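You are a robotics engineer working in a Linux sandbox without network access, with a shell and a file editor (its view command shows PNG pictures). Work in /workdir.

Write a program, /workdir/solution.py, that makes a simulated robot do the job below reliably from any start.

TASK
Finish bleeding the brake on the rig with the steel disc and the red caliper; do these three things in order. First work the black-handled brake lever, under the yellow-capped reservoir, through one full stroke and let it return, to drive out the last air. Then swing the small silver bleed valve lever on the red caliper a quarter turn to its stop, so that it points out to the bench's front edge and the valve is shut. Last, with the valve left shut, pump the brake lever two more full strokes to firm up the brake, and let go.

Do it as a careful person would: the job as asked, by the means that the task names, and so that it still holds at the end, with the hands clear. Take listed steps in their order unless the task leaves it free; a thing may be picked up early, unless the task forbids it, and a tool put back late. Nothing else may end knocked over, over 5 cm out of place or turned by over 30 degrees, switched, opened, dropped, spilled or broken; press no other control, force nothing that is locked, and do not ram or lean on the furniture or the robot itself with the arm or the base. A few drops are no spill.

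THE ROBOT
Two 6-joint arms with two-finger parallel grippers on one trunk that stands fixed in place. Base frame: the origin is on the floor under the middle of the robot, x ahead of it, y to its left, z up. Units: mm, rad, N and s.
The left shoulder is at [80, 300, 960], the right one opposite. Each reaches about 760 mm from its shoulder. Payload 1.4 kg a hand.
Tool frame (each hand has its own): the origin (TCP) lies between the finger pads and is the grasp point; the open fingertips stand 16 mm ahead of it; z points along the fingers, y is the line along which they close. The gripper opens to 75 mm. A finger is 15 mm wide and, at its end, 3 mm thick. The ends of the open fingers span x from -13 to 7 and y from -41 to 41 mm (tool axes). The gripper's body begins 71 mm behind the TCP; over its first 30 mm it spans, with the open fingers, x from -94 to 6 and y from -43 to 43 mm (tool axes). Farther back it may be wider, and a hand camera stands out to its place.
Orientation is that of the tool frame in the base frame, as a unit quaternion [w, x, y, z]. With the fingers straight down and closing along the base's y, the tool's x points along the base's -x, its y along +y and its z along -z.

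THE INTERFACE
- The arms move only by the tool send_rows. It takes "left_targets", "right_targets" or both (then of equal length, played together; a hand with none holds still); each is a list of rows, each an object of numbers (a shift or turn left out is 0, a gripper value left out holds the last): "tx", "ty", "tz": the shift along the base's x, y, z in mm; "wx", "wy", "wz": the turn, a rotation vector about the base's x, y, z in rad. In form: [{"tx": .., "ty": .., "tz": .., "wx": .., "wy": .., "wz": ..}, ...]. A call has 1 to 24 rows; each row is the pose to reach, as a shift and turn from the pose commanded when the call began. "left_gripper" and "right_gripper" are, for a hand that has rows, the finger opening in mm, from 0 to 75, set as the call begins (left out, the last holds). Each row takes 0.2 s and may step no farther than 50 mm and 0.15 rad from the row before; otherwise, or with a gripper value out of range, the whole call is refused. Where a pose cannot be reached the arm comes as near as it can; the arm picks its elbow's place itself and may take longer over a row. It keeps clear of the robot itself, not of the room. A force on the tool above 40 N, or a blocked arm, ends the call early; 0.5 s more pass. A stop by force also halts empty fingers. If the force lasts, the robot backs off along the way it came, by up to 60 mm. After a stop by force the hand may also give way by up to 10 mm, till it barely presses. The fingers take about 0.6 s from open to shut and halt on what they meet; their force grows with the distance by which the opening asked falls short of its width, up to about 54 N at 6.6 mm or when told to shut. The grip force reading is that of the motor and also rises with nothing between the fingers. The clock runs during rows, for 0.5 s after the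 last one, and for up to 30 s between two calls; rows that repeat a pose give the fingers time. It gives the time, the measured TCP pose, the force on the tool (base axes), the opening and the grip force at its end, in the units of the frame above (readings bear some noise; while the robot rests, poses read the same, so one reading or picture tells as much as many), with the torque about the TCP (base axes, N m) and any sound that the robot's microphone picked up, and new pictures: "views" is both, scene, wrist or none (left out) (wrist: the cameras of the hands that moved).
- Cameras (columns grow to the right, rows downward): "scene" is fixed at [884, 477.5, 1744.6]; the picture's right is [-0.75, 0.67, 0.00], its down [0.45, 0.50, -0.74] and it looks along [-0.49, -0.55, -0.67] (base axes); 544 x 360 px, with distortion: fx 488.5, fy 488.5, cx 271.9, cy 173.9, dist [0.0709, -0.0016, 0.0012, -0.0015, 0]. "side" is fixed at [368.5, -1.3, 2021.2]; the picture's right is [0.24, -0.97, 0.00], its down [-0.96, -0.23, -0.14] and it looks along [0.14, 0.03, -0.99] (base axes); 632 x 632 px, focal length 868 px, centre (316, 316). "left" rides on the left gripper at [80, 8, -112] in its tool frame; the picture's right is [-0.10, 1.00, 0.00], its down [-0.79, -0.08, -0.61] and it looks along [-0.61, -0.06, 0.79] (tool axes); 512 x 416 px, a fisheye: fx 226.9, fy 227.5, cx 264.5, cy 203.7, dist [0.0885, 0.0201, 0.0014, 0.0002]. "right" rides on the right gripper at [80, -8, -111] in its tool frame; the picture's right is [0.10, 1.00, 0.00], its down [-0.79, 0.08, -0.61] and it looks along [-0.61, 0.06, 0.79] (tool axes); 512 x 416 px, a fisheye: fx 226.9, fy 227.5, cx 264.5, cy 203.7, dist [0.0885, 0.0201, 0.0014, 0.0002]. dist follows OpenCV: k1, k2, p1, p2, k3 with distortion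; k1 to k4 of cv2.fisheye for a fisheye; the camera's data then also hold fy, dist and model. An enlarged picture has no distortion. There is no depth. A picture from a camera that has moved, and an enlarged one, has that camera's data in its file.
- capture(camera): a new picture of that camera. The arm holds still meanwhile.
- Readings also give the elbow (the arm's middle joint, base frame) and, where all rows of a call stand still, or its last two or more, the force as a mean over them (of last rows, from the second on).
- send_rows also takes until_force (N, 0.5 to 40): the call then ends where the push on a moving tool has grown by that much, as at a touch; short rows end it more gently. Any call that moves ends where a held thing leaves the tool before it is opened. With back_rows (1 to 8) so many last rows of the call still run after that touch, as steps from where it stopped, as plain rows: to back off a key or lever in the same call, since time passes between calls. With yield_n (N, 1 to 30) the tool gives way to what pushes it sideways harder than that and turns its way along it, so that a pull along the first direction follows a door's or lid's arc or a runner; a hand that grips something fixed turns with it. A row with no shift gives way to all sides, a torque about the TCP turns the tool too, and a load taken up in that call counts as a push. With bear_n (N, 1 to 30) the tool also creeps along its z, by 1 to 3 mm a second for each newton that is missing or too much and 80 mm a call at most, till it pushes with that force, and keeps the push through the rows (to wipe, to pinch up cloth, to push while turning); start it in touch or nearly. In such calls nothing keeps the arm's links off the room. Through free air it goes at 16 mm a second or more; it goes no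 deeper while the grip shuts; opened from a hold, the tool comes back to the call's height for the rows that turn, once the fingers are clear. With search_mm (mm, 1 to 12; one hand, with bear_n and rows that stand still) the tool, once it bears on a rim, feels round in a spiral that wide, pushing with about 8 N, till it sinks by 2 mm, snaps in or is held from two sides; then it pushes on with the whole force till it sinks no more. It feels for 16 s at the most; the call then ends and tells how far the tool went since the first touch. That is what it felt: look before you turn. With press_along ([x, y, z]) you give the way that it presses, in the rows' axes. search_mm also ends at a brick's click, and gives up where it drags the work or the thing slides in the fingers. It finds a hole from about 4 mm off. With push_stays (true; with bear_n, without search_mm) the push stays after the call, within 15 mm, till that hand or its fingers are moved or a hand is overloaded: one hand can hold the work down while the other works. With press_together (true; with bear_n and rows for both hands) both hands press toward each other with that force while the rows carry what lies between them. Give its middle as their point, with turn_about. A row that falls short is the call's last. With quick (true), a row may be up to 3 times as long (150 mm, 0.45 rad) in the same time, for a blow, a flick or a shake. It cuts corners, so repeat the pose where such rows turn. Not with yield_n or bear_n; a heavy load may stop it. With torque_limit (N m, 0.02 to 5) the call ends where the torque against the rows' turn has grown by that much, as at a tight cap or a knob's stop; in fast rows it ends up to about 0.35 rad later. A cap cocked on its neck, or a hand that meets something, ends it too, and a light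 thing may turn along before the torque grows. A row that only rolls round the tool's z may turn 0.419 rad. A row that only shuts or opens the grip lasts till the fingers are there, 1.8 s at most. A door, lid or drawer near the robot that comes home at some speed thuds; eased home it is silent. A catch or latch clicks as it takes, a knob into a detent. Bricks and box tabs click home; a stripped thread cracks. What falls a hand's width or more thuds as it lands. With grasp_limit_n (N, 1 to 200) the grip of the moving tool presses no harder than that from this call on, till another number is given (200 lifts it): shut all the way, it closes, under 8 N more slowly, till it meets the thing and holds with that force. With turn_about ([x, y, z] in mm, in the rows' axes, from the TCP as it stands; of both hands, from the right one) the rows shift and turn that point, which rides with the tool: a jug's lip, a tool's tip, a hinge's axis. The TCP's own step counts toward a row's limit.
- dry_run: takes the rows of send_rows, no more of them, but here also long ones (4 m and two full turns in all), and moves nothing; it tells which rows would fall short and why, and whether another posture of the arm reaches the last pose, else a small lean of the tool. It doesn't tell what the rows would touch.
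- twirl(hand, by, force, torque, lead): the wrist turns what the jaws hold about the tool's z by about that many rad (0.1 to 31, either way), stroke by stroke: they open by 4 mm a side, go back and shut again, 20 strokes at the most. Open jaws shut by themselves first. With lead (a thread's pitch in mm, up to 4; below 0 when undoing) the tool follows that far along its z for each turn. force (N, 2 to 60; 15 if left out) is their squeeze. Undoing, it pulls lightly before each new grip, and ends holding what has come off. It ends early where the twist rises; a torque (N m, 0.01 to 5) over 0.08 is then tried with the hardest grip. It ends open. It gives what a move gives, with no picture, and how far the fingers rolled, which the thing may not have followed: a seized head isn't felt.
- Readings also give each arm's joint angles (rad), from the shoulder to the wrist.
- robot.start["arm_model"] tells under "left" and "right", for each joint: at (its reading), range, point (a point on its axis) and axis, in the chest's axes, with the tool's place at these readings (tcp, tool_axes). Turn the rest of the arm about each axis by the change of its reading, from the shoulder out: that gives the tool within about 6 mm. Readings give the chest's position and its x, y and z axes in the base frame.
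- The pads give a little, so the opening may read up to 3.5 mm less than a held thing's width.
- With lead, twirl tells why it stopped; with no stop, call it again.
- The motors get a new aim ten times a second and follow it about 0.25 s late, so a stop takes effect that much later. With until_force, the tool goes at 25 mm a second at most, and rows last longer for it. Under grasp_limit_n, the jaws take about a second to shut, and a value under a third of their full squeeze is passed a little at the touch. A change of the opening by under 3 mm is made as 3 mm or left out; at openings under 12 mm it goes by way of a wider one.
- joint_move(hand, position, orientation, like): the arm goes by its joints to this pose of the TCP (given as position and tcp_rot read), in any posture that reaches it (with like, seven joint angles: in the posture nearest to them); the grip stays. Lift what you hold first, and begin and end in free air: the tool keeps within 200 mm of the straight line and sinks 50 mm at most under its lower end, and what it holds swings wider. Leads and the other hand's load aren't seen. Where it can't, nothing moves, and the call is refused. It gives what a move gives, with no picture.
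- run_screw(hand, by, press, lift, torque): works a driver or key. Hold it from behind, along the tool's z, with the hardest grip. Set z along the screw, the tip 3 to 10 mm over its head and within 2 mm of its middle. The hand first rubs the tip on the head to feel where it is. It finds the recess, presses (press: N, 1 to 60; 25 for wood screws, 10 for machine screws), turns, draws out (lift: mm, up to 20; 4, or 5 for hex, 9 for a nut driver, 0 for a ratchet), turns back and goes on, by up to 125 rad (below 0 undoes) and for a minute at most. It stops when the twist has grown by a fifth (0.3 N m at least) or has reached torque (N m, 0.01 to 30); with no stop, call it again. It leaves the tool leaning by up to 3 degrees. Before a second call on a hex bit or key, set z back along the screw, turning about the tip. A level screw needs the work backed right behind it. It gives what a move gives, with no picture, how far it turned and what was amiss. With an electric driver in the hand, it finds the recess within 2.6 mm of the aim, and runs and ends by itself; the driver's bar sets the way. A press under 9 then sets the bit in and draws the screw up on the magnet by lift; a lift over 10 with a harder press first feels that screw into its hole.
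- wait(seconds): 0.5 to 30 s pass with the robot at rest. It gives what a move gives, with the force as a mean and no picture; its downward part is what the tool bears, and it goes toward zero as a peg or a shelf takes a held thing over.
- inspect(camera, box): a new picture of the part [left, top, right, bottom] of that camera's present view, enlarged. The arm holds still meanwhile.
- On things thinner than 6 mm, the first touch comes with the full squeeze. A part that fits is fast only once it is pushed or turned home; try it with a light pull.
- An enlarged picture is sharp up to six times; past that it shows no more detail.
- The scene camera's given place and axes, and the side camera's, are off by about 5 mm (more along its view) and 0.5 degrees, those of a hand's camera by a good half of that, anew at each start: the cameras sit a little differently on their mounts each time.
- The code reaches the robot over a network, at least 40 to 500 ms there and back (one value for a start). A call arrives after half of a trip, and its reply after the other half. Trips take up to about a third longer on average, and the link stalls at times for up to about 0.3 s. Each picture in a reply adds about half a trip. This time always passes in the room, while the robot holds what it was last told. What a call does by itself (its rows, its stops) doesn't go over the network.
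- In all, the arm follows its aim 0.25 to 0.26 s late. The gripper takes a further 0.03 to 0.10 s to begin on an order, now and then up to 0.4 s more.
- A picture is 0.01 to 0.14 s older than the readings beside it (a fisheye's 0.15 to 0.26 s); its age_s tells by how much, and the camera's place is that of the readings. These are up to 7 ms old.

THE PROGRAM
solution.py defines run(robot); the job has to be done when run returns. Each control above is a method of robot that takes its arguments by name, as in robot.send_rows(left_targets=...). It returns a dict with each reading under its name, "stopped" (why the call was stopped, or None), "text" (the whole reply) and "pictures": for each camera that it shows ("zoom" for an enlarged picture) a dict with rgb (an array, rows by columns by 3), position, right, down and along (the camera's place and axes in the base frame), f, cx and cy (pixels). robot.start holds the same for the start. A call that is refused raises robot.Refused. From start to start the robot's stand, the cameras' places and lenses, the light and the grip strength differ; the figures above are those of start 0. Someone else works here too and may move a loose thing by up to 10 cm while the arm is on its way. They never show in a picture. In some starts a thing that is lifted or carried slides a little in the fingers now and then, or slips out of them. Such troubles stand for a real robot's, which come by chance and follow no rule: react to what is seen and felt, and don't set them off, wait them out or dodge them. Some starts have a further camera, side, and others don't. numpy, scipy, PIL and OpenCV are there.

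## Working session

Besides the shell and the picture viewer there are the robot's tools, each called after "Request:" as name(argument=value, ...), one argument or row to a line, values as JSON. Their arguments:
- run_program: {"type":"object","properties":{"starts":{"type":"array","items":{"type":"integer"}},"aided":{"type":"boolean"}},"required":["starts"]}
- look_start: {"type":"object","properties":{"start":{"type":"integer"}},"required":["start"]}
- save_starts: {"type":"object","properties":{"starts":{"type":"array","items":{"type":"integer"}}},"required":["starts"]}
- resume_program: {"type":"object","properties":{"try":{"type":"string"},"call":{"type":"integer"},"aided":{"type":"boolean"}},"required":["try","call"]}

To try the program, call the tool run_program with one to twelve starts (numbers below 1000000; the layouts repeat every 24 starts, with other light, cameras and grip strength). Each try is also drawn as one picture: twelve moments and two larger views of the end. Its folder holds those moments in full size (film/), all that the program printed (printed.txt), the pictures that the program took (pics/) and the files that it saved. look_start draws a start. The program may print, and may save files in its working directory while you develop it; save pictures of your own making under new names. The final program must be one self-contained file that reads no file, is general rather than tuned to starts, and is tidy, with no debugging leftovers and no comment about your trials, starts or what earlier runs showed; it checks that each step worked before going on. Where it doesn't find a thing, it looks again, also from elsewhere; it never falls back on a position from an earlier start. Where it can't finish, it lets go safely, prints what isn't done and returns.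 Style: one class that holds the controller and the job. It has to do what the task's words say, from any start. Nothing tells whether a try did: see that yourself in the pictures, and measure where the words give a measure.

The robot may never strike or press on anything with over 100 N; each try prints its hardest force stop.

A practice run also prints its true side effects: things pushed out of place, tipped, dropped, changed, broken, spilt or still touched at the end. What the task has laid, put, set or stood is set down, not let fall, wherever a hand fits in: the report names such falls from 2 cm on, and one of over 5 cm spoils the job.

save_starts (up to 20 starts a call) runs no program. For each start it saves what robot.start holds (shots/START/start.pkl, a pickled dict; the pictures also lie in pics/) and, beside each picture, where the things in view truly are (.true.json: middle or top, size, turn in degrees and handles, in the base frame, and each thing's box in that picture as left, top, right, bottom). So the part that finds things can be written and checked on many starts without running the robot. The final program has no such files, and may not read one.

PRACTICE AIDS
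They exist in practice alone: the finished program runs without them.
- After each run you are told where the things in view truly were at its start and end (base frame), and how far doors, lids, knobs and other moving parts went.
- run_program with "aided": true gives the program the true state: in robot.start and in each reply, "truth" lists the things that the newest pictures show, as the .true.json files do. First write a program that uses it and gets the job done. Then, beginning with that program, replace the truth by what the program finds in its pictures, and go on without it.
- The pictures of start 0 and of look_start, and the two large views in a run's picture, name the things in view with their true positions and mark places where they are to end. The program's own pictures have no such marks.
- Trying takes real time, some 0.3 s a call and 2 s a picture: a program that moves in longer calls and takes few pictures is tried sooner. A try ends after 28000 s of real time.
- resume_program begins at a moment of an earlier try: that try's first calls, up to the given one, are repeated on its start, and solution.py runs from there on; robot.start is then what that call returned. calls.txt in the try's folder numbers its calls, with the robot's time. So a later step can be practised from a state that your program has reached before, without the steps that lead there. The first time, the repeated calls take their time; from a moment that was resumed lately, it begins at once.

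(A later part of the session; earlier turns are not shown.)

View /workdir/m_side.jpg

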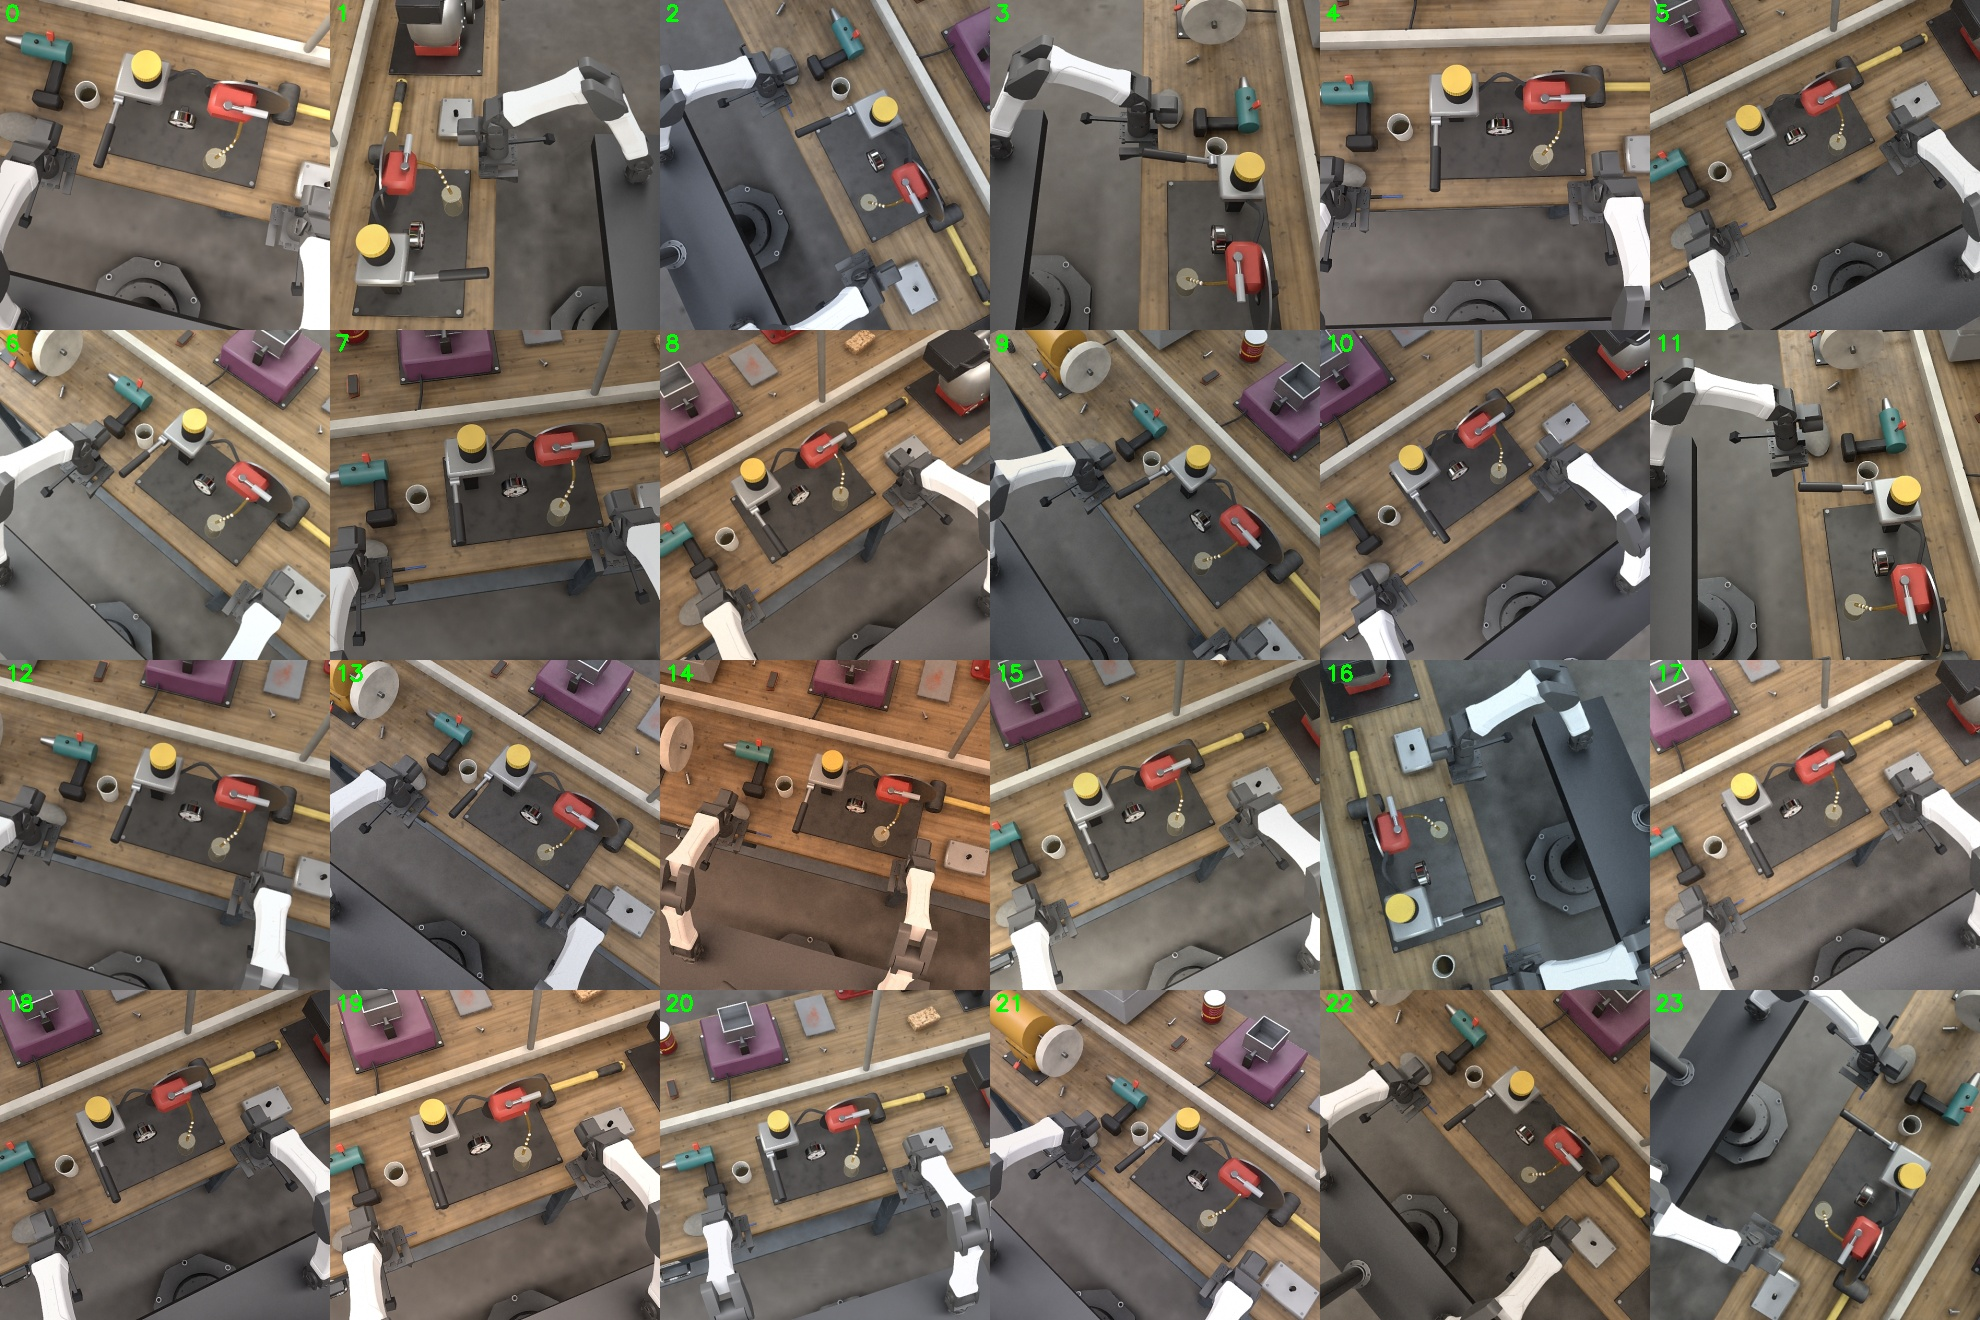

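```bash
cd /workdir; cat > solution.py <<'E'
import numpy as np, cv2
from scipy.spatial.transform import Rotation as Rot
def proj(p,X):
    d=np.array(X,float)-p['position']
    return p['cx']+p['f']*(d@p['right'])/(d@p['along']), p['cy']+p['f']*(d@p['down'])/(d@p['along'])
def run(robot):
    T={t['name']:t for t in robot.start['truth']} if isinstance(robot.start['truth'],list) else None
    print(type(robot.start['truth']), str(robot.start['truth'])[:300])
    lp=np.array(T['brake lever']['pivot']); vp=np.array(T['bleed valve lever']['pivot'])
    for cam in ('side','scene'):
        p=robot.start['pictures'][cam]
        for X,h in (((lp+vp)/2+[-20,0,-60],240),(lp+[-50,0,20],120),(vp+[0,-20,-10],80)):
            u,v=proj(p,X); r=h*p['f']/np.linalg.norm(X-p['position'])
            H,W=p['rgb'].shape[:2]
            box=[int(max(0,u-r)),int(max(0,v-r)),int(min(W,u+r)),int(min(H,v+r))]
            z=robot.inspect(camera=cam,box=box)
            q=z['pictures']['zoom']
            print(cam,box,{k:(v if k!='rgb' else v.shape) for k,v in q.items()}, z.get('time_s'))
    print(z['text'])
    rows=[dict(tz=25*(i+1)) for i in range(12)]
    r=robot.send_rows(left_targets=rows,right_targets=rows,views='both')
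    print(r['text'])
    print(r.keys())
    print(robot.dry_run(left_targets=[dict(tx=200,ty=-150,tz=0)])['text'])
    print(robot.dry_run(right_targets=[dict(tx=250,ty=150,tz=-90),dict(tx=250,ty=150,tz=-90,wz=1.5)]))
E
```

```text
(no output)
```

Request:
run_program(
  starts=[16],
  aided=true,
)

```text
start 16: the program ran to its end; ended at 3 s after 9 calls; force stops 0; side effects: none; picture: runs/003_start16/film.png
truly, at the start (base frame, mm): brake lever middle [544.0, 115.0, 1066.0], turned to -0.0 degrees (shut 0.0, open 22.0); bleed valve lever middle [650.0, -158.0, 1090.0], turned to 90.0 degrees (shut 0.0, open 90.0); sleeved wire middle [480.0, 300.0, 863.0], turned 90.0 degrees; tarnished points cover middle [530.0, 380.0, 873.0], turned 90.0 degrees; crankcase cover middle [570.0, -420.0, 875.0], turned 90.0 degrees; locating dowel middle [570.0, -420.0, 894.0], slid to 0.0 (shut 0.0, open 10.0); brake fluid cup middle [650.0, 220.0, 895.0], turned 90.0 degrees; cordless heat gun middle [689.0, 378.0, 890.0], turned 90.0 degrees; bolt middle [606.0, 561.0, 866.0], turned -147.0 degrees; rubber mallet middle [750.0, -410.0, 889.0], turned 90.0 degrees; drill drawer middle [600.0, 550.0, 724.0], slid to 0.0 (shut 0.0, open 340.0); brake bleeding rig gauge needle middle [627.0, -23.0, 913.0], turned to -0.0 degrees (shut 0.0, open 270.0); heat gun switch middle [762.0, 340.0, 943.0], turned to -0.0 degrees (shut 0.0, open 56.0); polishing mop middle [650.0, 561.0, 1040.0], turned to 0.0 degrees (shut 0.0, open 360.0); brake fluid reservoir middle [685.0, 65.0, 1085.0], slid to -0.0 (shut 0.0, open 0.0); brake fluid reservoir cap middle [685.0, 65.0, 1120.0], turned 90.0 degrees
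truly, at the end (base frame, mm): brake lever middle [544.0, 115.0, 1066.0], turned to -0.0 degrees (shut 0.0, open 22.0); bleed valve lever middle [650.0, -158.0, 1090.0], turned to 90.0 degrees (shut 0.0, open 90.0); sleeved wire middle [480.0, 300.0, 863.0], turned 90.0 degrees; tarnished points cover middle [530.0, 380.0, 873.0], turned 90.0 degrees; locating dowel middle [570.0, -420.0, 894.0], slid to 0.0 (shut 0.0, open 10.0); crankcase cover middle [570.0, -420.0, 875.0], turned 90.0 degrees; brake fluid cup middle [650.0, 220.0, 895.0], turned 90.0 degrees; cordless heat gun middle [689.0, 378.0, 890.0], turned 90.0 degrees; polishing mop middle [650.0, 561.0, 1040.0], turned to 0.0 degrees (shut 0.0, open 360.0); heat gun switch middle [762.0, 340.0, 943.0], turned to -0.0 degrees (shut 0.0, open 56.0); bolt middle [606.0, 561.0, 866.0], turned -147.0 degrees; brake fluid reservoir middle [685.0, 65.0, 1085.0], slid to -0.0 (shut 0.0, open 0.0); brake bleeding rig gauge needle middle [627.0, -23.0, 913.0], turned to -0.0 degrees (shut 0.0, open 270.0); rubber mallet middle [750.0, -410.0, 889.0], turned 90.0 degrees; brake fluid reservoir cap middle [685.0, 65.0, 1120.0], turned 90.0 degrees; air box lid middle [632.0, -585.0, 1201.0], turned to -0.0 degrees (shut 0.0, open 100.0)
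truly, parts that move: brake lever turns from 0 (shut) to 22 (open) degrees: -0 at the start, -0 to -0 on the way, -0 at the end; bleed valve lever turns from 0 (shut) to 90 (open) degrees: 90 at the start, 90 to 90 on the way, 90 at the end; locating dowel slides from 0 (shut) to 10 (open) mm: 0 at the start, 0 to 0 on the way, 0 at the end; drill drawer slides from 0 (shut) to 340 (open) mm: 0 at the start, 0 to 0 on the way, 0 at the end; brake bleeding rig gauge needle turns from 0 (shut) to 270 (open) degrees: -0 at the start, -0 to -0 on the way, -0 at the end; heat gun switch turns from 0 (shut) to 56 (open) degrees: -0 at the start, -0 to -0 on the way, -0 at the end; polishing mop turns from 0 (shut) to 360 (open) degrees: 0 at the start, 0 to 0 on the way, 0 at the end; brake fluid reservoir slides from 0 (shut) to 0 (open) mm: -0 at the start, -0 to -0 on the way, -0 at the end
les': [[650.0, -179.0, 1090.0]], 'moves': 'turns', 'axis': [0.0, 0.0, 1.0], 'pivot': [650.0, -120.0, 1090.0], 'now': 90.0, 'shut_open': [0.0, 90.0]}, {'name': 'sleeved wire', 'centre': [480.0, 300.0, 863.0], 'size': [160.0, 7.0, 6.0], 'yaw': 90.0, 'tilt': 0, 'foot_top_z': [860.0, 866.0]}, {'name': 'tarnished points cover', 'centre': [530.0, 380.0, 873.0], 'size': [136.0, 80.0, 26.0], 'yaw': 90.0, 'tilt': 0, 'foot_top_z': [860.0, 886.0]}, {'name': 'locating dowel', 'centre': [570.0, -420.0, 894.0], 'moves': 'slides', 'axis': [0.0, 0.0, -1.0], 'now': 0.0, 'shut_open': [0.0, 10.0]}, {'name': 'crankcase cover', 'centre': [570.0, -420.0, 875.0], 'size': [140.0, 100.0, 30.0], 'yaw': 90.0, 'tilt': 0, 'foot_top_z': [860.0, 890.0]}, {'name': 'brake fluid cup', 'centre': [650.0, 220.0, 895.0], 'size': [56.0, 55.0, 70.0], 'yaw': 90.0, 'tilt': 0, 'foot_top_z': [860.0, 930.0]}, {'name': 'cordless heat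 gun', 'centre': [689.0, 378.0, 890.0], 'size': [185.0, 183.0, 60.0], 'yaw': 90.0, 'tilt': 0, 'foot_top_z': [860.0, 920.0], 'handles': [[680.0, 320.0, 882.0]]}, {'name': 'polishing mop', 'centre': [650.0, 561.0, 1040.0], 'moves': 'turns', 'axis': [0.0, -1.0, 0.0], 'pivot': [650.0, 560.0, 1040.0], 'now': 0.0, 'shut_open': [0.0, 360.0]}, {'name': 'heat gun switch', 'centre': [762.0, 340.0, 943.0], 'handles': [[765.0, 340.0, 948.0]], 'moves': 'turns', 'axis': [0.0, -1.0, 0.0], 'pivot': [750.0, 340.0, 920.0], 'now': -0.0, 'shut_open': [0.0, 56.0]}, {'name': 'bolt', 'centre': [606.0, 561.0, 866.0], 'size': [45.0, 15.0, 13.0], 'yaw': -147.0, 'tilt': 0, 'foot_top_z': [860.0, 873.0]}, {'name': 'brake fluid reservoir', 'centre': [685.0, 65.0, 1085.0], 'moves': 'slides', 'axis': [0.0, 0.0, 1.0], 'now': -0.0, 'shut_open': [0.0, 0.0]}, {'name': 'brake bleeding rig gauge needle', 'centre': [627.0, -23.0, 913.0], 'moves': 'turns', 'axis': [1.0, 0.0, 0.0], 'pivot': [630.0, -30.0, 920.0], 'now': -0.0, 'shut_open': [0.0, 270.0]}, {'name': 'rubber mallet', 'centre': [750.0, -410.0, 889.0], 'size': [319.0, 101.0, 58.0], 'yaw': 90.0, 'tilt': 0, 'foot_top_z': [860.0, 918.0], 'handles': [[750.0, -510.0, 875.0]]}, {'name': 'brake fluid reservoir cap', 'centre': [685.0, 65.0, 1120.0], 'size': [62.0, 62.0, 18.0], 'yaw': 90.0, 'tilt': 0, 'foot_top_z': [1111.0, 1129.0]}, {'name': 'air box lid', 'centre': [632.0, -585.0, 1201.0], 'handles': [[564.0, -585.0, 1216.0]], 'moves': 'turns', 'axis': [0.0, 1.0, 0.0], 'pivot': [705.0, -585.0, 1201.0], 'now': -0.0, 'shut_open': [0.0, 100.0]}], 'pictures': {}}
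```

```bash
cd /workdir; ls -R runs/003_start16 | head -40; cut -c1-600 runs/003_start16/printed.txt; cat runs/003_start16/calls.txt | cut -c1-200
```

```text
runs/003_start16:
calls.txt
film
film.png
pics
printed.txt
solution.py

runs/003_start16/film:
00_0s.png
01_0s.png
02_0s.png
03_3s.png
04_3s.png
05_3s.png
06_3s.png
07_3s.png
08_3s.png
09_3s.png
10_3s.png
11_3s.png

runs/003_start16/pics:
000_left.json
000_left.png
000_right.json
000_right.png
000_scene.json
000_scene.png
000_side.json
000_side.png
001_zoom.json
001_zoom.png
002_zoom.json
002_zoom.png
003_zoom.json
003_zoom.png
004_zoom.json
004_zoom.png
005_zoom.json
<class 'list'> [{'name': 'brake lever', 'centre': [544.0, 115.0, 1066.0], 'handles': [[508.0, 115.0, 1077.0]], 'moves': 'turns', 'axis': [0.0, -1.0, 0.0], 'pivot': [620.0, 115.0, 1045.0], 'now': -0.0, 'shut_open': [0.0, 22.0]}, {'name': 'bleed valve lever', 'centre': [650.0, -158.0, 1090.0], 'handles': [[650.0, -1
side [30, 235, 387, 592] {'position': array([ 521.2,  166.7, 2007.3]), 'right': array([-0.952 ,  0.3062,  0.    ]), 'down': array([ 0.2959,  0.9199, -0.2575]), 'along': array([-0.0788, -0.2452, -0.9663]), 'f': 1341.7, 'cx': 506.3, 'cy': 143.4, 'age_s': 0.092, 'rgb': (632, 632, 3)} None
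side [168, 392, 360, 584] {'position': array([ 521.2,  166.7, 2007.3]), 'right': array([-0.952 ,  0.3062,  0.    ]), 'down': array([ 0.2959,  0.9199, -0.2575]), 'along': array([-0.0788, -0.2452, -0.9663]), 'f': 2494.6, 'cx': 487.2, 'cy': -250.2, 'age_s': 0.095, 'rgb': (632, 632, 3)} None
side [83, 250, 206, 373] {'position': array([ 521.2,  166.7, 2007.3]), 'right': array([-0.952 ,  0.3062,  0.    ]), 'down': array([ 0.2959,  0.9199, -0.2575]), 'along': array([-0.0788, -0.2452, -0.9663]), 'f': 3894.1, 'cx': 1197.2, 'cy': 339.1, 'age_s': 0.119, 'rgb': (632, 632, 3)} None
scene [210, 144, 437, 360] {'position': array([ 237.7, -488.2, 1839.4]), 'right': array([ 0.8853, -0.4651,  0.    ]), 'down': array([-0.3246, -0.6178, -0.7162]), 'along': array([ 0.3331,  0.634 , -0.6979]), 'f': 818.9, 'cx': 186.1, 'cy': 50.0, 'age_s': 0.117, 'rgb': (358, 544, 3)} None
scene [221, 152, 334, 265] {'position': array([ 237.7, -488.2, 1839.4]), 'right': array([ 0.8853, -0.4651,  0.    ]), 'down': array([-0.3246, -0.6178, -0.7162]), 'along': array([ 0.3331,  0.634 , -0.6979]), 'f': 1553.8, 'cx': 254.1, 'cy': 69.5, 'age_s': 0.111, 'rgb': (358, 544, 3)} None
scene [341, 239, 425, 323] {'position': array([ 237.7, -488.2, 1839.4]), 'right': array([ 0.8853, -0.4651,  0.    ]), 'down': array([-0.3246, -0.6178, -0.7162]), 'along': array([ 0.3331,  0.634 , -0.6979]), 'f': 2102.0, 'cx': -202.8, 'cy': -277.9, 'age_s': 0.104, 'rgb': (358, 544, 3)} None
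4.30 times; it has an f, cx and cy of its own
time_s: 2.8
left_position: [408.5, 300.3, 1011.4]
left_tcp_rot: [0.031, 0.003, 0.999, 0.002]
left_wrist_force: [-5.7, 0.1, -2.9]
left_torque: [-0.03, -0.37, 0.01]
left_finger_gap: 75.0
left_gripper_force: 0.1
left_joint angles: [0.002, 0.433, 0.0, 1.161, 1.485, 1.576, -0.003]
left_elbow: [191.0, 299.9, 1199.9]
left hand out of reach, approached as far as the arm can: row 6 (row 6: joint 4 at its end (1 is at the shoulder); short by 23.0 mm and 0.0 rad)
right_position: [392.1, -303.4, 1004.5]
right_tcp_rot: [-0.008, 0.001, 1.0, -0.003]
right_wrist_force: [-1.5, 0.6, -2.4]
right_torque: [-0.01, -0.01, 0.0]
right_finger_gap: 75.0
right_gripper_force: 0.1
right_joint angles: [-0.007, 0.438, 0.0, 1.194, 1.525, 1.576, -0.005]
right_elbow: [192.0, -300.9, 1198.7]
right hand out of reach, approached as far as the arm can: row 6 (row 6: joint 4 at its end (1 is at the shoulder); short by 26.0 mm and 0.0 rad)
left joints allow a turn about the tool's z of: [2.094, -2.094]
right joints allow a turn about the tool's z of: [2.094, -2.094]
chest position: [0.0, 0.0, 960.1]
chest axes: [[1.0, 0.0, 0.0], [0.0, 1.0, 0.0], [0.0, 0.0, 1.0]]
dict_keys(['stopped', 'text', 'time_s', 'left_position', 'left_tcp_rot', 'left_wrist_force', 'left_torque', 'left_finger_gap', 'left_gripper_force', 'left_joint angles', 'left_elbow', 'left hand out of reach, approached as far as the arm can', 'right_position', 'right_tcp_rot', 'right_wrist_force', 'right_torque', 'right_finger_gap', 'right_gripper_force', 'right_joint angles', 'right_elbow', 'right hand out of reach, approached as far as the arm can', "left joints allow a turn about the tool's z of", "right joints allow a turn about the tool's z of", 'chest position', 'chest axes', 'truth', '
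left hand would fall short: row 1 (row 1: joint 4 at its end (1 is at the shoulder); short by 241.0 mm and 0.0 rad; no clear posture reaches the last pose from here)
{'stopped': None, 'text': 'right hand would fall short: row 1, 2 (row 1: joint 4 at its end (1 is at the shoulder); short by 284.0 mm and 0.0 rad; no clear posture reaches the last pose from here)', 'right hand would fall short': 'row 1, 2 (row 1: joint 4 at its end (1 is at the shoulder); short by 284.0 mm and 0.0 rad; no clear posture reaches the last pose from here)', 'truth': [{'name': 'brake lever', 'centre': [544.0, 115.0, 1066.0], 'handles': [[508.0, 115.0, 1077.0]], 'moves': 'turns', 'axis': [0.0, -1.0, 0.0], 'pivot': [620.0, 115.0, 1045.0], 'now': -0.0, 'shut_open': [0.0, 22.0]}, {'na
1 0.1 s inspect
2 0.3 s inspect
3 0.5 s inspect
4 0.6 s inspect
5 0.8 s inspect
6 0.9 s inspect
7 2.8 s send_rows
8 3.1 s dry_run
9 3.2 s dry_run
```

View /workdir/runs/003_start16/pics/001_zoom.png

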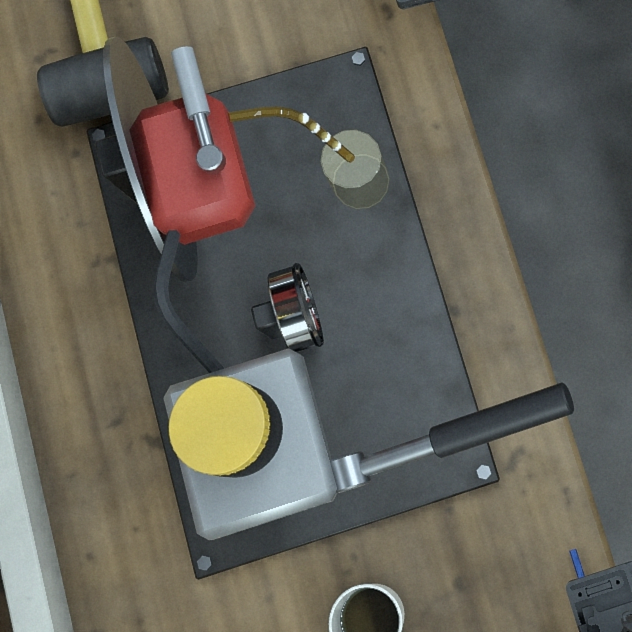

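```bash
cd /workdir; cat > mont.py <<'E'
import sys,cv2,numpy as np
out=sys.argv[1]; cols=int(sys.argv[2]); H=int(sys.argv[3]); fs=sys.argv[4:]
ims=[]
for f in fs:
    im=cv2.imread(f); s=H/im.shape[0]; im=cv2.resize(im,None,fx=s,fy=s,interpolation=cv2.INTER_AREA if s<1 else cv2.INTER_CUBIC)
    cv2.putText(im,'/'.join(f.split('/')[-3:]).replace('/pics',''),(4,14),0,0.45,(0,255,0),1); ims.append(im)
W=max(i.shape[1] for i in ims)
ims=[np.pad(i[:H],((0,H-min(H,i.shape[0])),(0,W-i.shape[1]),(0,0))) for i in ims]
while len(ims)%cols: ims.append(np.zeros_like(ims[0]))
cv2.imwrite(out,np.vstack([np.hstack(ims[r:r+cols]) for r in range(0,len(ims),cols)]))
E
python3 mont.py m.jpg 2 500 runs/003_start16/pics/00[2356]_zoom.png; ls runs/003_start16/pics
```

```text
000_left.json
000_left.png
000_right.json
000_right.png
000_scene.json
000_scene.png
000_side.json
000_side.png
001_zoom.json
001_zoom.png
002_zoom.json
002_zoom.png
003_zoom.json
003_zoom.png
004_zoom.json
004_zoom.png
005_zoom.json
005_zoom.png
006_zoom.json
006_zoom.png
007_left.json
007_left.png
007_right.json
007_right.png
007_scene.json
007_scene.png
```

View /workdir/m.jpg

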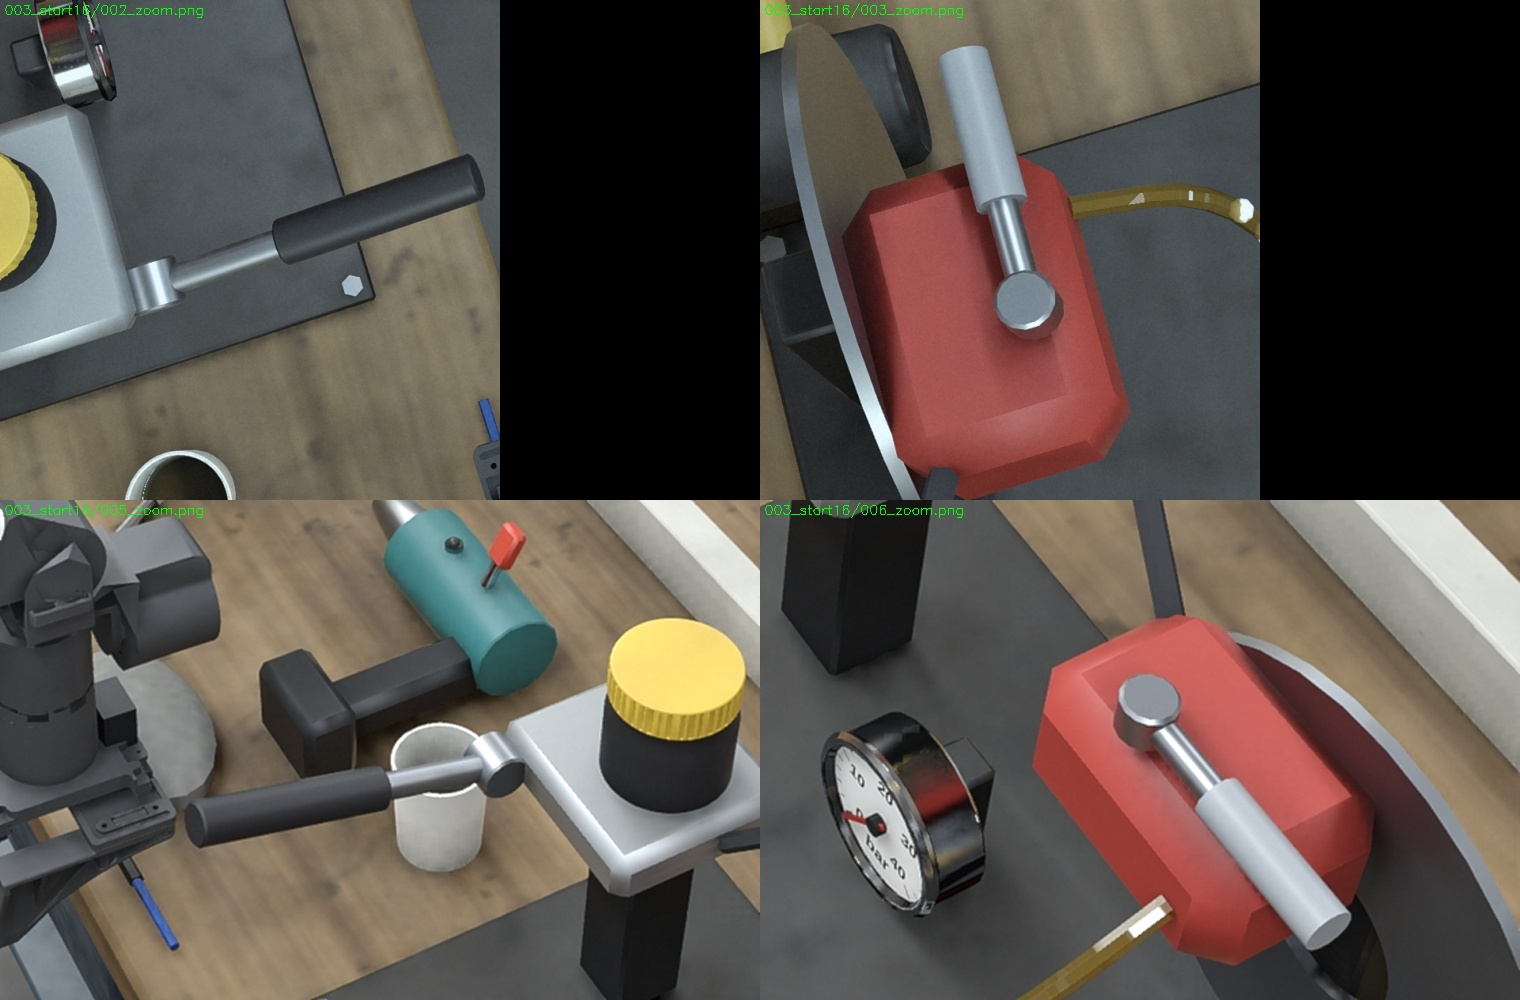

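```bash
cd /workdir; cat > kin.py <<'E'
import numpy as np,pickle
from scipy.spatial.transform import Rotation as Rot
from scipy.optimize import least_squares
S=pickle.load(open('/workdir/shots/0/start.pkl','rb')); AM=S['arm_model']; CH=np.array([0,0,960.])
def fk(h,q,pts=False):
    m=AM[h]; R=np.eye(3); t=np.zeros(3); P=[]
    for i in range(7):
        a=np.array(m['axis'][i]); p=np.array(m['point'][i]); P.append(R@p+t+CH)
        if not a.any(): continue
        Ri=Rot.from_rotvec(a/np.linalg.norm(a)*(q[i]-m['at'][i])).as_matrix()
        t=t+R@(p-Ri@p); R=R@Ri
    out=(R@np.array(m['tcp'])+t+CH, R@np.array(m['tool_axes']).T)
    return out+(P,) if pts else out
R0=np.diag([-1.,1,-1])
def ori(yaw,pitch,roll=0):
    return Rot.from_euler('ZY',[yaw,-pitch],degrees=True).as_matrix()@R0@Rot.from_euler('z',roll,degrees=True).as_matrix()
def ik(h,p,R,q0=None):
    m=AM[h]; idx=[0,1,3,4,5,6]; rg=np.array(m['range'])[idx]
    q=np.array(m['at'] if q0 is None else q0,float)
    def f(x):
        q[idx]=x; pp,RR=fk(h,q); return np.r_[pp-p,200*Rot.from_matrix(RR@R.T).as_rotvec()]
    r=least_squares(f,np.clip(q[idx],rg[:,0]+1e-3,rg[:,1]-1e-3),bounds=(rg[:,0],rg[:,1]))
    q[idx]=r.x
    return q.copy(),np.linalg.norm(r.fun),np.min(np.minimum(r.x-rg[:,0],rg[:,1]-r.x))
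if __name__=='__main__':
    print('lever')
    for ly in (65,165):
        for z in (1150,1085,1020):
            print(ly,z,' '.join('%d:%s'%(pt,(lambda r:'%.2f'%r[2] if r[1]<1 else 'X')(ik('left',np.array([490,ly,z]),ori(0,pt)))) for pt in range(20,95,10)))
    print('valve')
    for vy in (-170,-70):
        for a,yaws in ((90,(90,75,60,45)),(45,(45,30,15)),(0,(20,0,-15,-30))):
            for yw in yaws:
                for z in (1090,1140):
                    p=np.array([650-65*np.cos(np.radians(a)),vy-65*np.sin(np.radians(a)),z])
                    print(vy,a,yw,z,' '.join('%d:%s'%(pt,(lambda r:'%.2f'%r[2] if r[1]<1 else 'X')(ik('right',p,ori(yw,pt)))) for pt in range(40,115,10)),end=' | ')
                print()
E
python3 kin.py; python3 mont.py m.jpg 2 500 runs/003_start16/pics/007_scene.png runs/003_start16/pics/007_left.png runs/003_start16/film/11_3s.png
```

```text
lever
65 1150 20:X 30:X 40:X 50:0.30 60:0.73 70:0.90 80:0.84 90:0.81
65 1085 20:X 30:X 40:0.33 50:0.69 60:0.98 70:0.90 80:0.84 90:0.81
65 1020 20:X 30:0.33 40:0.66 50:0.97 60:0.98 70:0.90 80:0.84 90:0.64
165 1150 20:X 30:X 40:0.08 50:0.53 60:0.86 70:1.13 80:1.09 90:0.96
165 1085 20:X 30:0.16 40:0.52 50:0.83 60:1.13 70:1.11 80:0.91 90:0.74
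165 1020 20:0.18 30:0.51 40:0.80 50:1.09 60:1.09 70:0.89 80:0.72 90:0.58
valve
-170 90 90 1090 40:X 50:X 60:X 70:X 80:X 90:X 100:X 110:X | -170 90 90 1140 40:X 50:X 60:X 70:X 80:X 90:X 100:X 110:X | 
-170 90 75 1090 40:X 50:X 60:X 70:X 80:X 90:0.05 100:0.14 110:X | -170 90 75 1140 40:X 50:X 60:X 70:X 80:X 90:0.05 100:X 110:X | 
-170 90 60 1090 40:X 50:X 60:X 70:X 80:0.39 90:0.33 100:0.36 110:0.08 | -170 90 60 1140 40:X 50:X 60:X 70:X 80:0.36 90:0.33 100:0.36 110:0.23 | 
-170 90 45 1090 40:X 50:X 60:X 70:0.75 80:0.67 90:0.64 100:0.63 110:0.24 | -170 90 45 1140 40:X 50:X 60:X 70:0.40 80:0.67 90:0.64 100:0.65 110:0.40 | 
-170 45 45 1090 40:X 50:X 60:0.79 70:0.78 80:0.71 90:0.67 100:0.55 110:0.15 | -170 45 45 1140 40:X 50:X 60:0.29 70:0.78 80:0.71 90:0.67 100:0.68 110:0.33 | 
-170 45 30 1090 40:X 50:0.58 60:1.00 70:1.08 80:1.04 90:0.97 100:0.59 110:0.24 | -170 45 30 1140 40:X 50:X 60:0.74 70:1.08 80:1.04 90:1.01 100:0.78 110:0.42 | 
-170 45 15 1090 40:X 50:0.68 60:1.08 70:1.40 80:1.28 90:0.95 100:0.61 110:0.27 | -170 45 15 1140 40:X 50:X 60:0.84 70:1.22 80:1.39 90:1.15 100:0.80 110:0.46 | 
-170 0 20 1090 40:X 50:0.72 60:1.09 70:1.40 80:1.24 90:0.95 100:0.60 110:0.25 | -170 0 20 1140 40:X 50:X 60:0.86 70:1.23 80:1.39 90:1.14 100:0.80 110:0.45 | 
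-170 0 0 1090 40:X 50:0.68 60:1.06 70:1.23 80:1.20 90:0.95 100:0.59 110:0.24 | -170 0 0 1140 40:X 50:X 60:0.83 70:1.21 80:1.20 90:1.15 100:0.79 110:0.44 | 
-170 0 -15 1090 40:X 50:0.51 60:0.93 70:0.92 80:0.86 90:0.83 100:0.56 110:0.18 | -170 0 -15 1140 40:X 50:X 60:0.67 70:0.92 80:0.86 90:0.83 100:0.75 110:0.37 | 
-170 0 -30 1090 40:X 50:X 60:0.64 70:0.64 80:0.55 90:0.50 100:0.48 110:0.05 | -170 0 -30 1140 40:X 50:X 60:X 70:0.64 80:0.55 90:0.50 100:0.52 110:0.22 | 
-70 90 90 1090 40:X 50:X 60:X 70:X 80:X 90:X 100:X 110:X | -70 90 90 1140 40:X 50:X 60:X 70:X 80:X 90:X 100:X 110:X | 
-70 90 75 1090 40:X 50:X 60:X 70:X 80:X 90:0.23 100:0.28 110:0.10 | -70 90 75 1140 40:X 50:X 60:X 70:X 80:X 90:0.23 100:0.28 110:0.25 | 
-70 90 60 1090 40:X 50:X 60:X 70:0.39 80:0.57 90:0.53 100:0.55 110:0.26 | -70 90 60 1140 40:X 50:X 60:X 70:X 80:0.57 90:0.53 100:0.55 110:0.41 | 
-70 90 45 1090 40:X 50:X 60:X 70:0.93 80:0.88 90:0.85 100:0.69 110:0.34 | -70 90 45 1140 40:X 50:X 60:X 70:0.49 80:0.88 90:0.85 100:0.86 110:0.50 | 
-70 45 45 1090 40:X 50:X 60:0.88 70:0.98 80:0.93 90:0.91 100:0.62 110:0.26 | -70 45 45 1140 40:X 50:X 60:0.21 70:0.98 80:0.93 90:0.91 100:0.80 110:0.44 | 
-70 45 30 1090 40:X 50:0.44 60:1.01 70:1.29 80:1.27 90:0.98 100:0.63 110:0.30 | -70 45 30 1140 40:X 50:X 60:0.66 70:1.13 80:1.27 90:1.17 100:0.82 110:0.48 | 
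-70 45 15 1090 40:X 50:0.51 60:1.03 70:1.40 80:1.32 90:0.98 100:0.64 110:0.31 | -70 45 15 1140 40:X 50:X 60:0.70 70:1.16 80:1.45 90:1.17 100:0.83 110:0.49 | 
-70 0 20 1090 40:X 50:0.53 60:1.04 70:1.40 80:1.32 90:0.98 100:0.63 110:0.31 | -70 0 20 1140 40:X 50:X 60:0.72 70:1.17 80:1.45 90:1.17 100:0.82 110:0.49 | 
-70 0 0 1090 40:X 50:X 60:0.92 70:1.03 80:0.99 90:0.97 100:0.62 110:0.27 | -70 0 0 1140 40:X 50:X 60:0.42 70:1.03 80:0.99 90:0.97 100:0.81 110:0.45 | 
-70 0 -15 1090 40:X 50:X 60:0.61 70:0.74 80:0.67 90:0.63 100:0.59 110:0.19 | -70 0 -15 1140 40:X 50:X 60:X 70:0.73 80:0.67 90:0.63 100:0.64 110:0.35 | 
-70 0 -30 1090 40:X 50:X 60:X 70:0.49 80:0.38 90:0.32 100:0.35 110:0.00 | -70 0 -30 1140 40:X 50:X 60:X 70:X 80:0.38 90:0.32 100:0.35 110:0.15 | 
```

View /workdir/m.jpg

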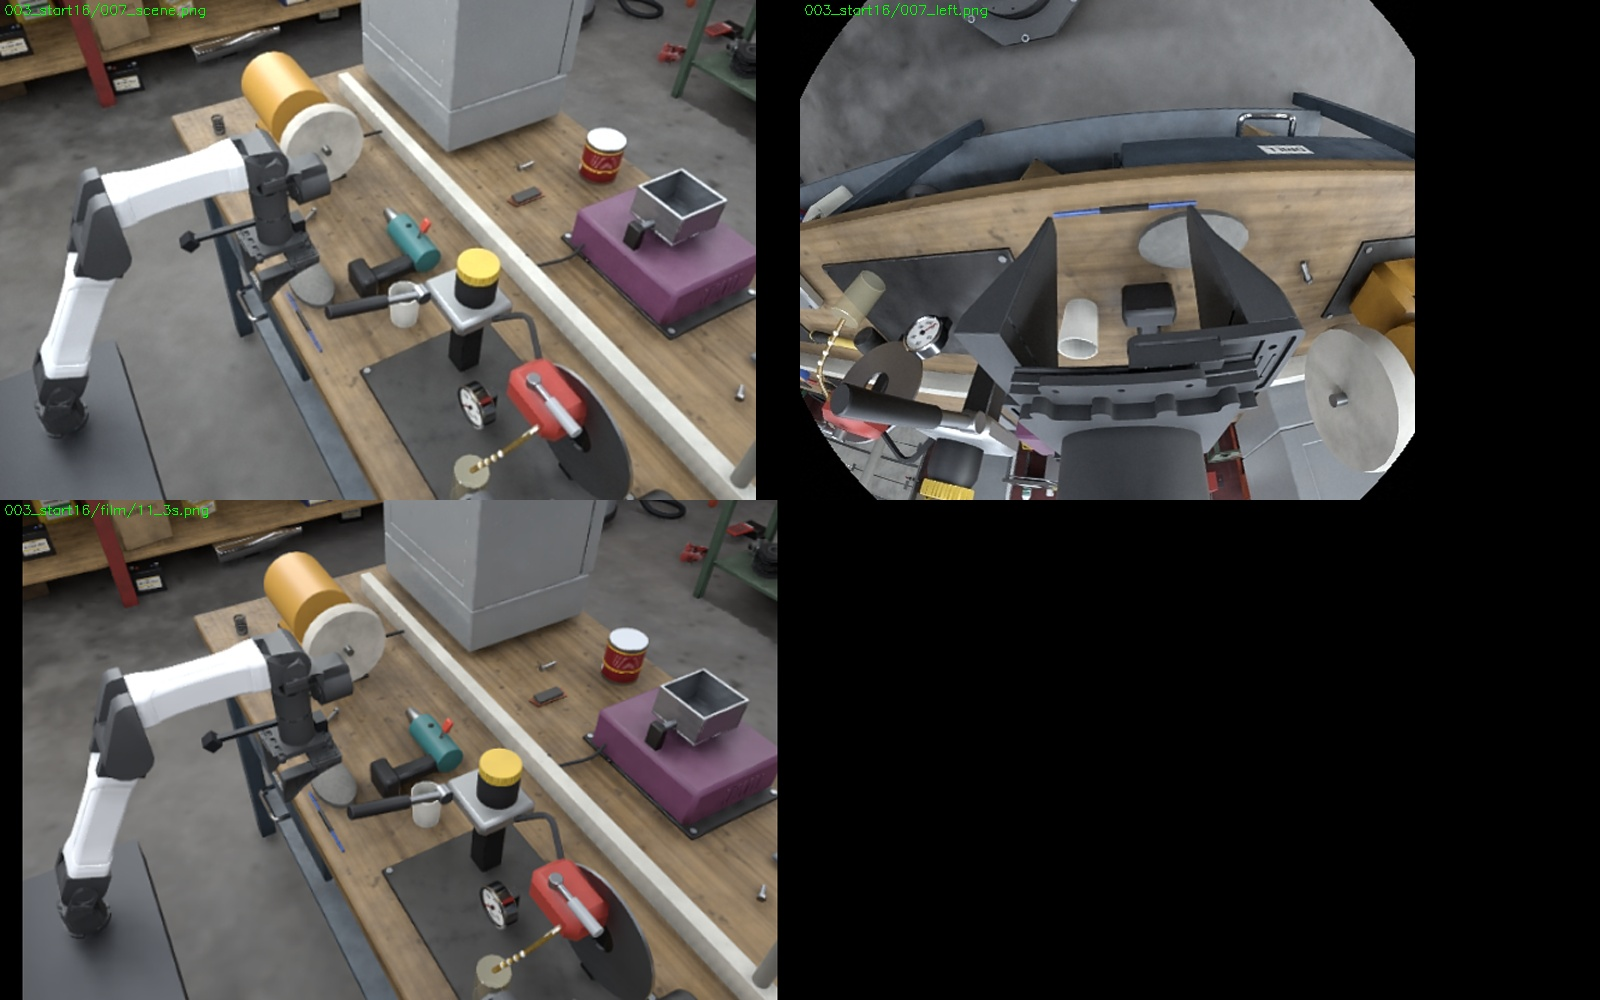

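```bash
cd /workdir; cat > base.py <<'E'
import numpy as np, cv2
from scipy.spatial.transform import Rotation as Rot
np.set_printoptions(precision=1,suppress=True,linewidth=200)
R0=np.diag([-1.,1,-1])
def ori(yaw,pitch,roll=0):
    return Rot.from_euler('ZY',[yaw,-pitch],degrees=True).as_matrix()@R0@Rot.from_euler('z',roll,degrees=True).as_matrix()
class C:
    def __init__(s,robot):
        s.r=robot; s.last=robot.start; s.T={}; s.upd(robot.start)
        s.cmd={h:s.pose(h) for h in ('left','right')}
    def upd(s,r):
        if 'left_position' in r: s.last=r
        for t in r.get('truth',[]): s.T[t['name']]=t
    def pose(s,h):
        q=s.last[h+'_tcp_rot']; return np.array(s.last[h+'_position']),Rot.from_quat([*q[1:],q[0]]).as_matrix()
    def rows(s,h,path,step=30,rstep=0.12,n=None):
        p0,Rz=s.cmd[h]; p,R=p0,Rz; rows=[]
        for P,Q in path:
            w=Rot.from_matrix(Q@R.T).as_rotvec()
            k=n or max(1,int(np.ceil(max(np.linalg.norm(P-p)/step,np.linalg.norm(w)/rstep))))
            for i in range(1,k+1):
                d=p+(P-p)*i/k-p0; ww=Rot.from_matrix(Rot.from_rotvec(w*i/k).as_matrix()@R@Rz.T).as_rotvec()
                rows.append(dict(zip(('tx','ty','tz','wx','wy','wz'),map(float,[*d,*ww]))))
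            p,R=P,Q
        return rows
    def go(s,h,path,grip=None,step=30,n=None,**kw):
        path=[(np.array(p,float),R) for p,R in path]
        kw[h+'_targets']=s.rows(h,path,step,n=n)
        if grip is not None: kw[h+'_gripper']=grip
        r=s.r.send_rows(**kw); s.upd(r); s.cmd[h]=path[-1]
        if r['stopped']: print('STOP',r['stopped']); s.cmd[h]=s.pose(h)
        for k in r:
            if 'reach' in k or 'sound' in k or 'hear' in k: print(k,r[k])
        return r
    def show(s,h,tag=''):
        p,R=s.pose(h); L=s.last
        print(tag,'t%.1f'%L['time_s'],'p',p,'err',p-s.cmd[h][0],'rot',np.degrees(Rot.from_matrix(R@s.cmd[h][1].T).as_rotvec()),'F',np.array(L[h+'_wrist_force']),'gap',L[h+'_finger_gap'],'lever',s.T['brake lever']['now'],'valve',s.T['bleed valve lever']['now'],'gauge',s.T.get('brake bleeding rig gauge needle',{}).get('now'))
E
cat base.py > solution.py; cat >> solution.py <<'E'
def run(robot):
    c=C(robot)
    lp=np.array(c.T['brake lever']['pivot']); vp=np.array(c.T['bleed valve lever']['pivot'])
    c.go('left',[([390,300,980],ori(0,10)),([390,300,1100],ori(0,45)),([400,280,1180],ori(-15,55))],views='wrist'); c.show('left')
    c.go('right',[([390,-300,980],ori(0,10)),([390,-300,1100],ori(0,45)),([420,-280,1180],ori(15,55))],views='wrist'); c.show('right')
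    def lev(a,r=135):
        a=np.radians(16-a); return lp+[-r*np.cos(a),0,r*np.sin(a)]
    Q=ori(0,50)
    c.go('left',[(lev(0)+[-50,0,60],Q)],views='wrist'); c.show('left')
    robot.inspect(camera='left',box=[120,40,400,270])
    c.go('left',[(lev(0),Q)],views='both',step=10); c.show('left')
    c.go('left',[(lev(0),Q)],grip=0,n=5,views='both'); c.show('left')
    for a in (4,8,12,16,20,24,28,32,36):
        r=c.go('left',[(lev(a),Q)],n=2); c.show('left',a)
        if r['stopped']: break
    robot.capture(camera='scene');robot.capture(camera='left')
    for a in (20,10,0):
        r=c.go('left',[(lev(a),Q)],n=3); c.show('left',a)
    c.go('left',[(lev(0),Q)],grip=75,n=4); c.show('left')
    c.go('left',[(lev(0)+[-50,0,60],Q)]); c.show('left')
    def val(a,r=65):
        a=np.radians(a); return vp+[-r*np.cos(a),-r*np.sin(a),0]
    c.go('right',[(val(90)+[-80,-60,60],ori(45,72))],views='wrist'); c.show('right')
    robot.inspect(camera='right',box=[120,40,400,270])
    c.go('right',[(val(90)+[-20,-35,40],ori(55,80))],views='both'); c.show('right')
    robot.inspect(camera='right',box=[120,40,400,270])
    print(r['text'])
E
```

```text
(no output)
```

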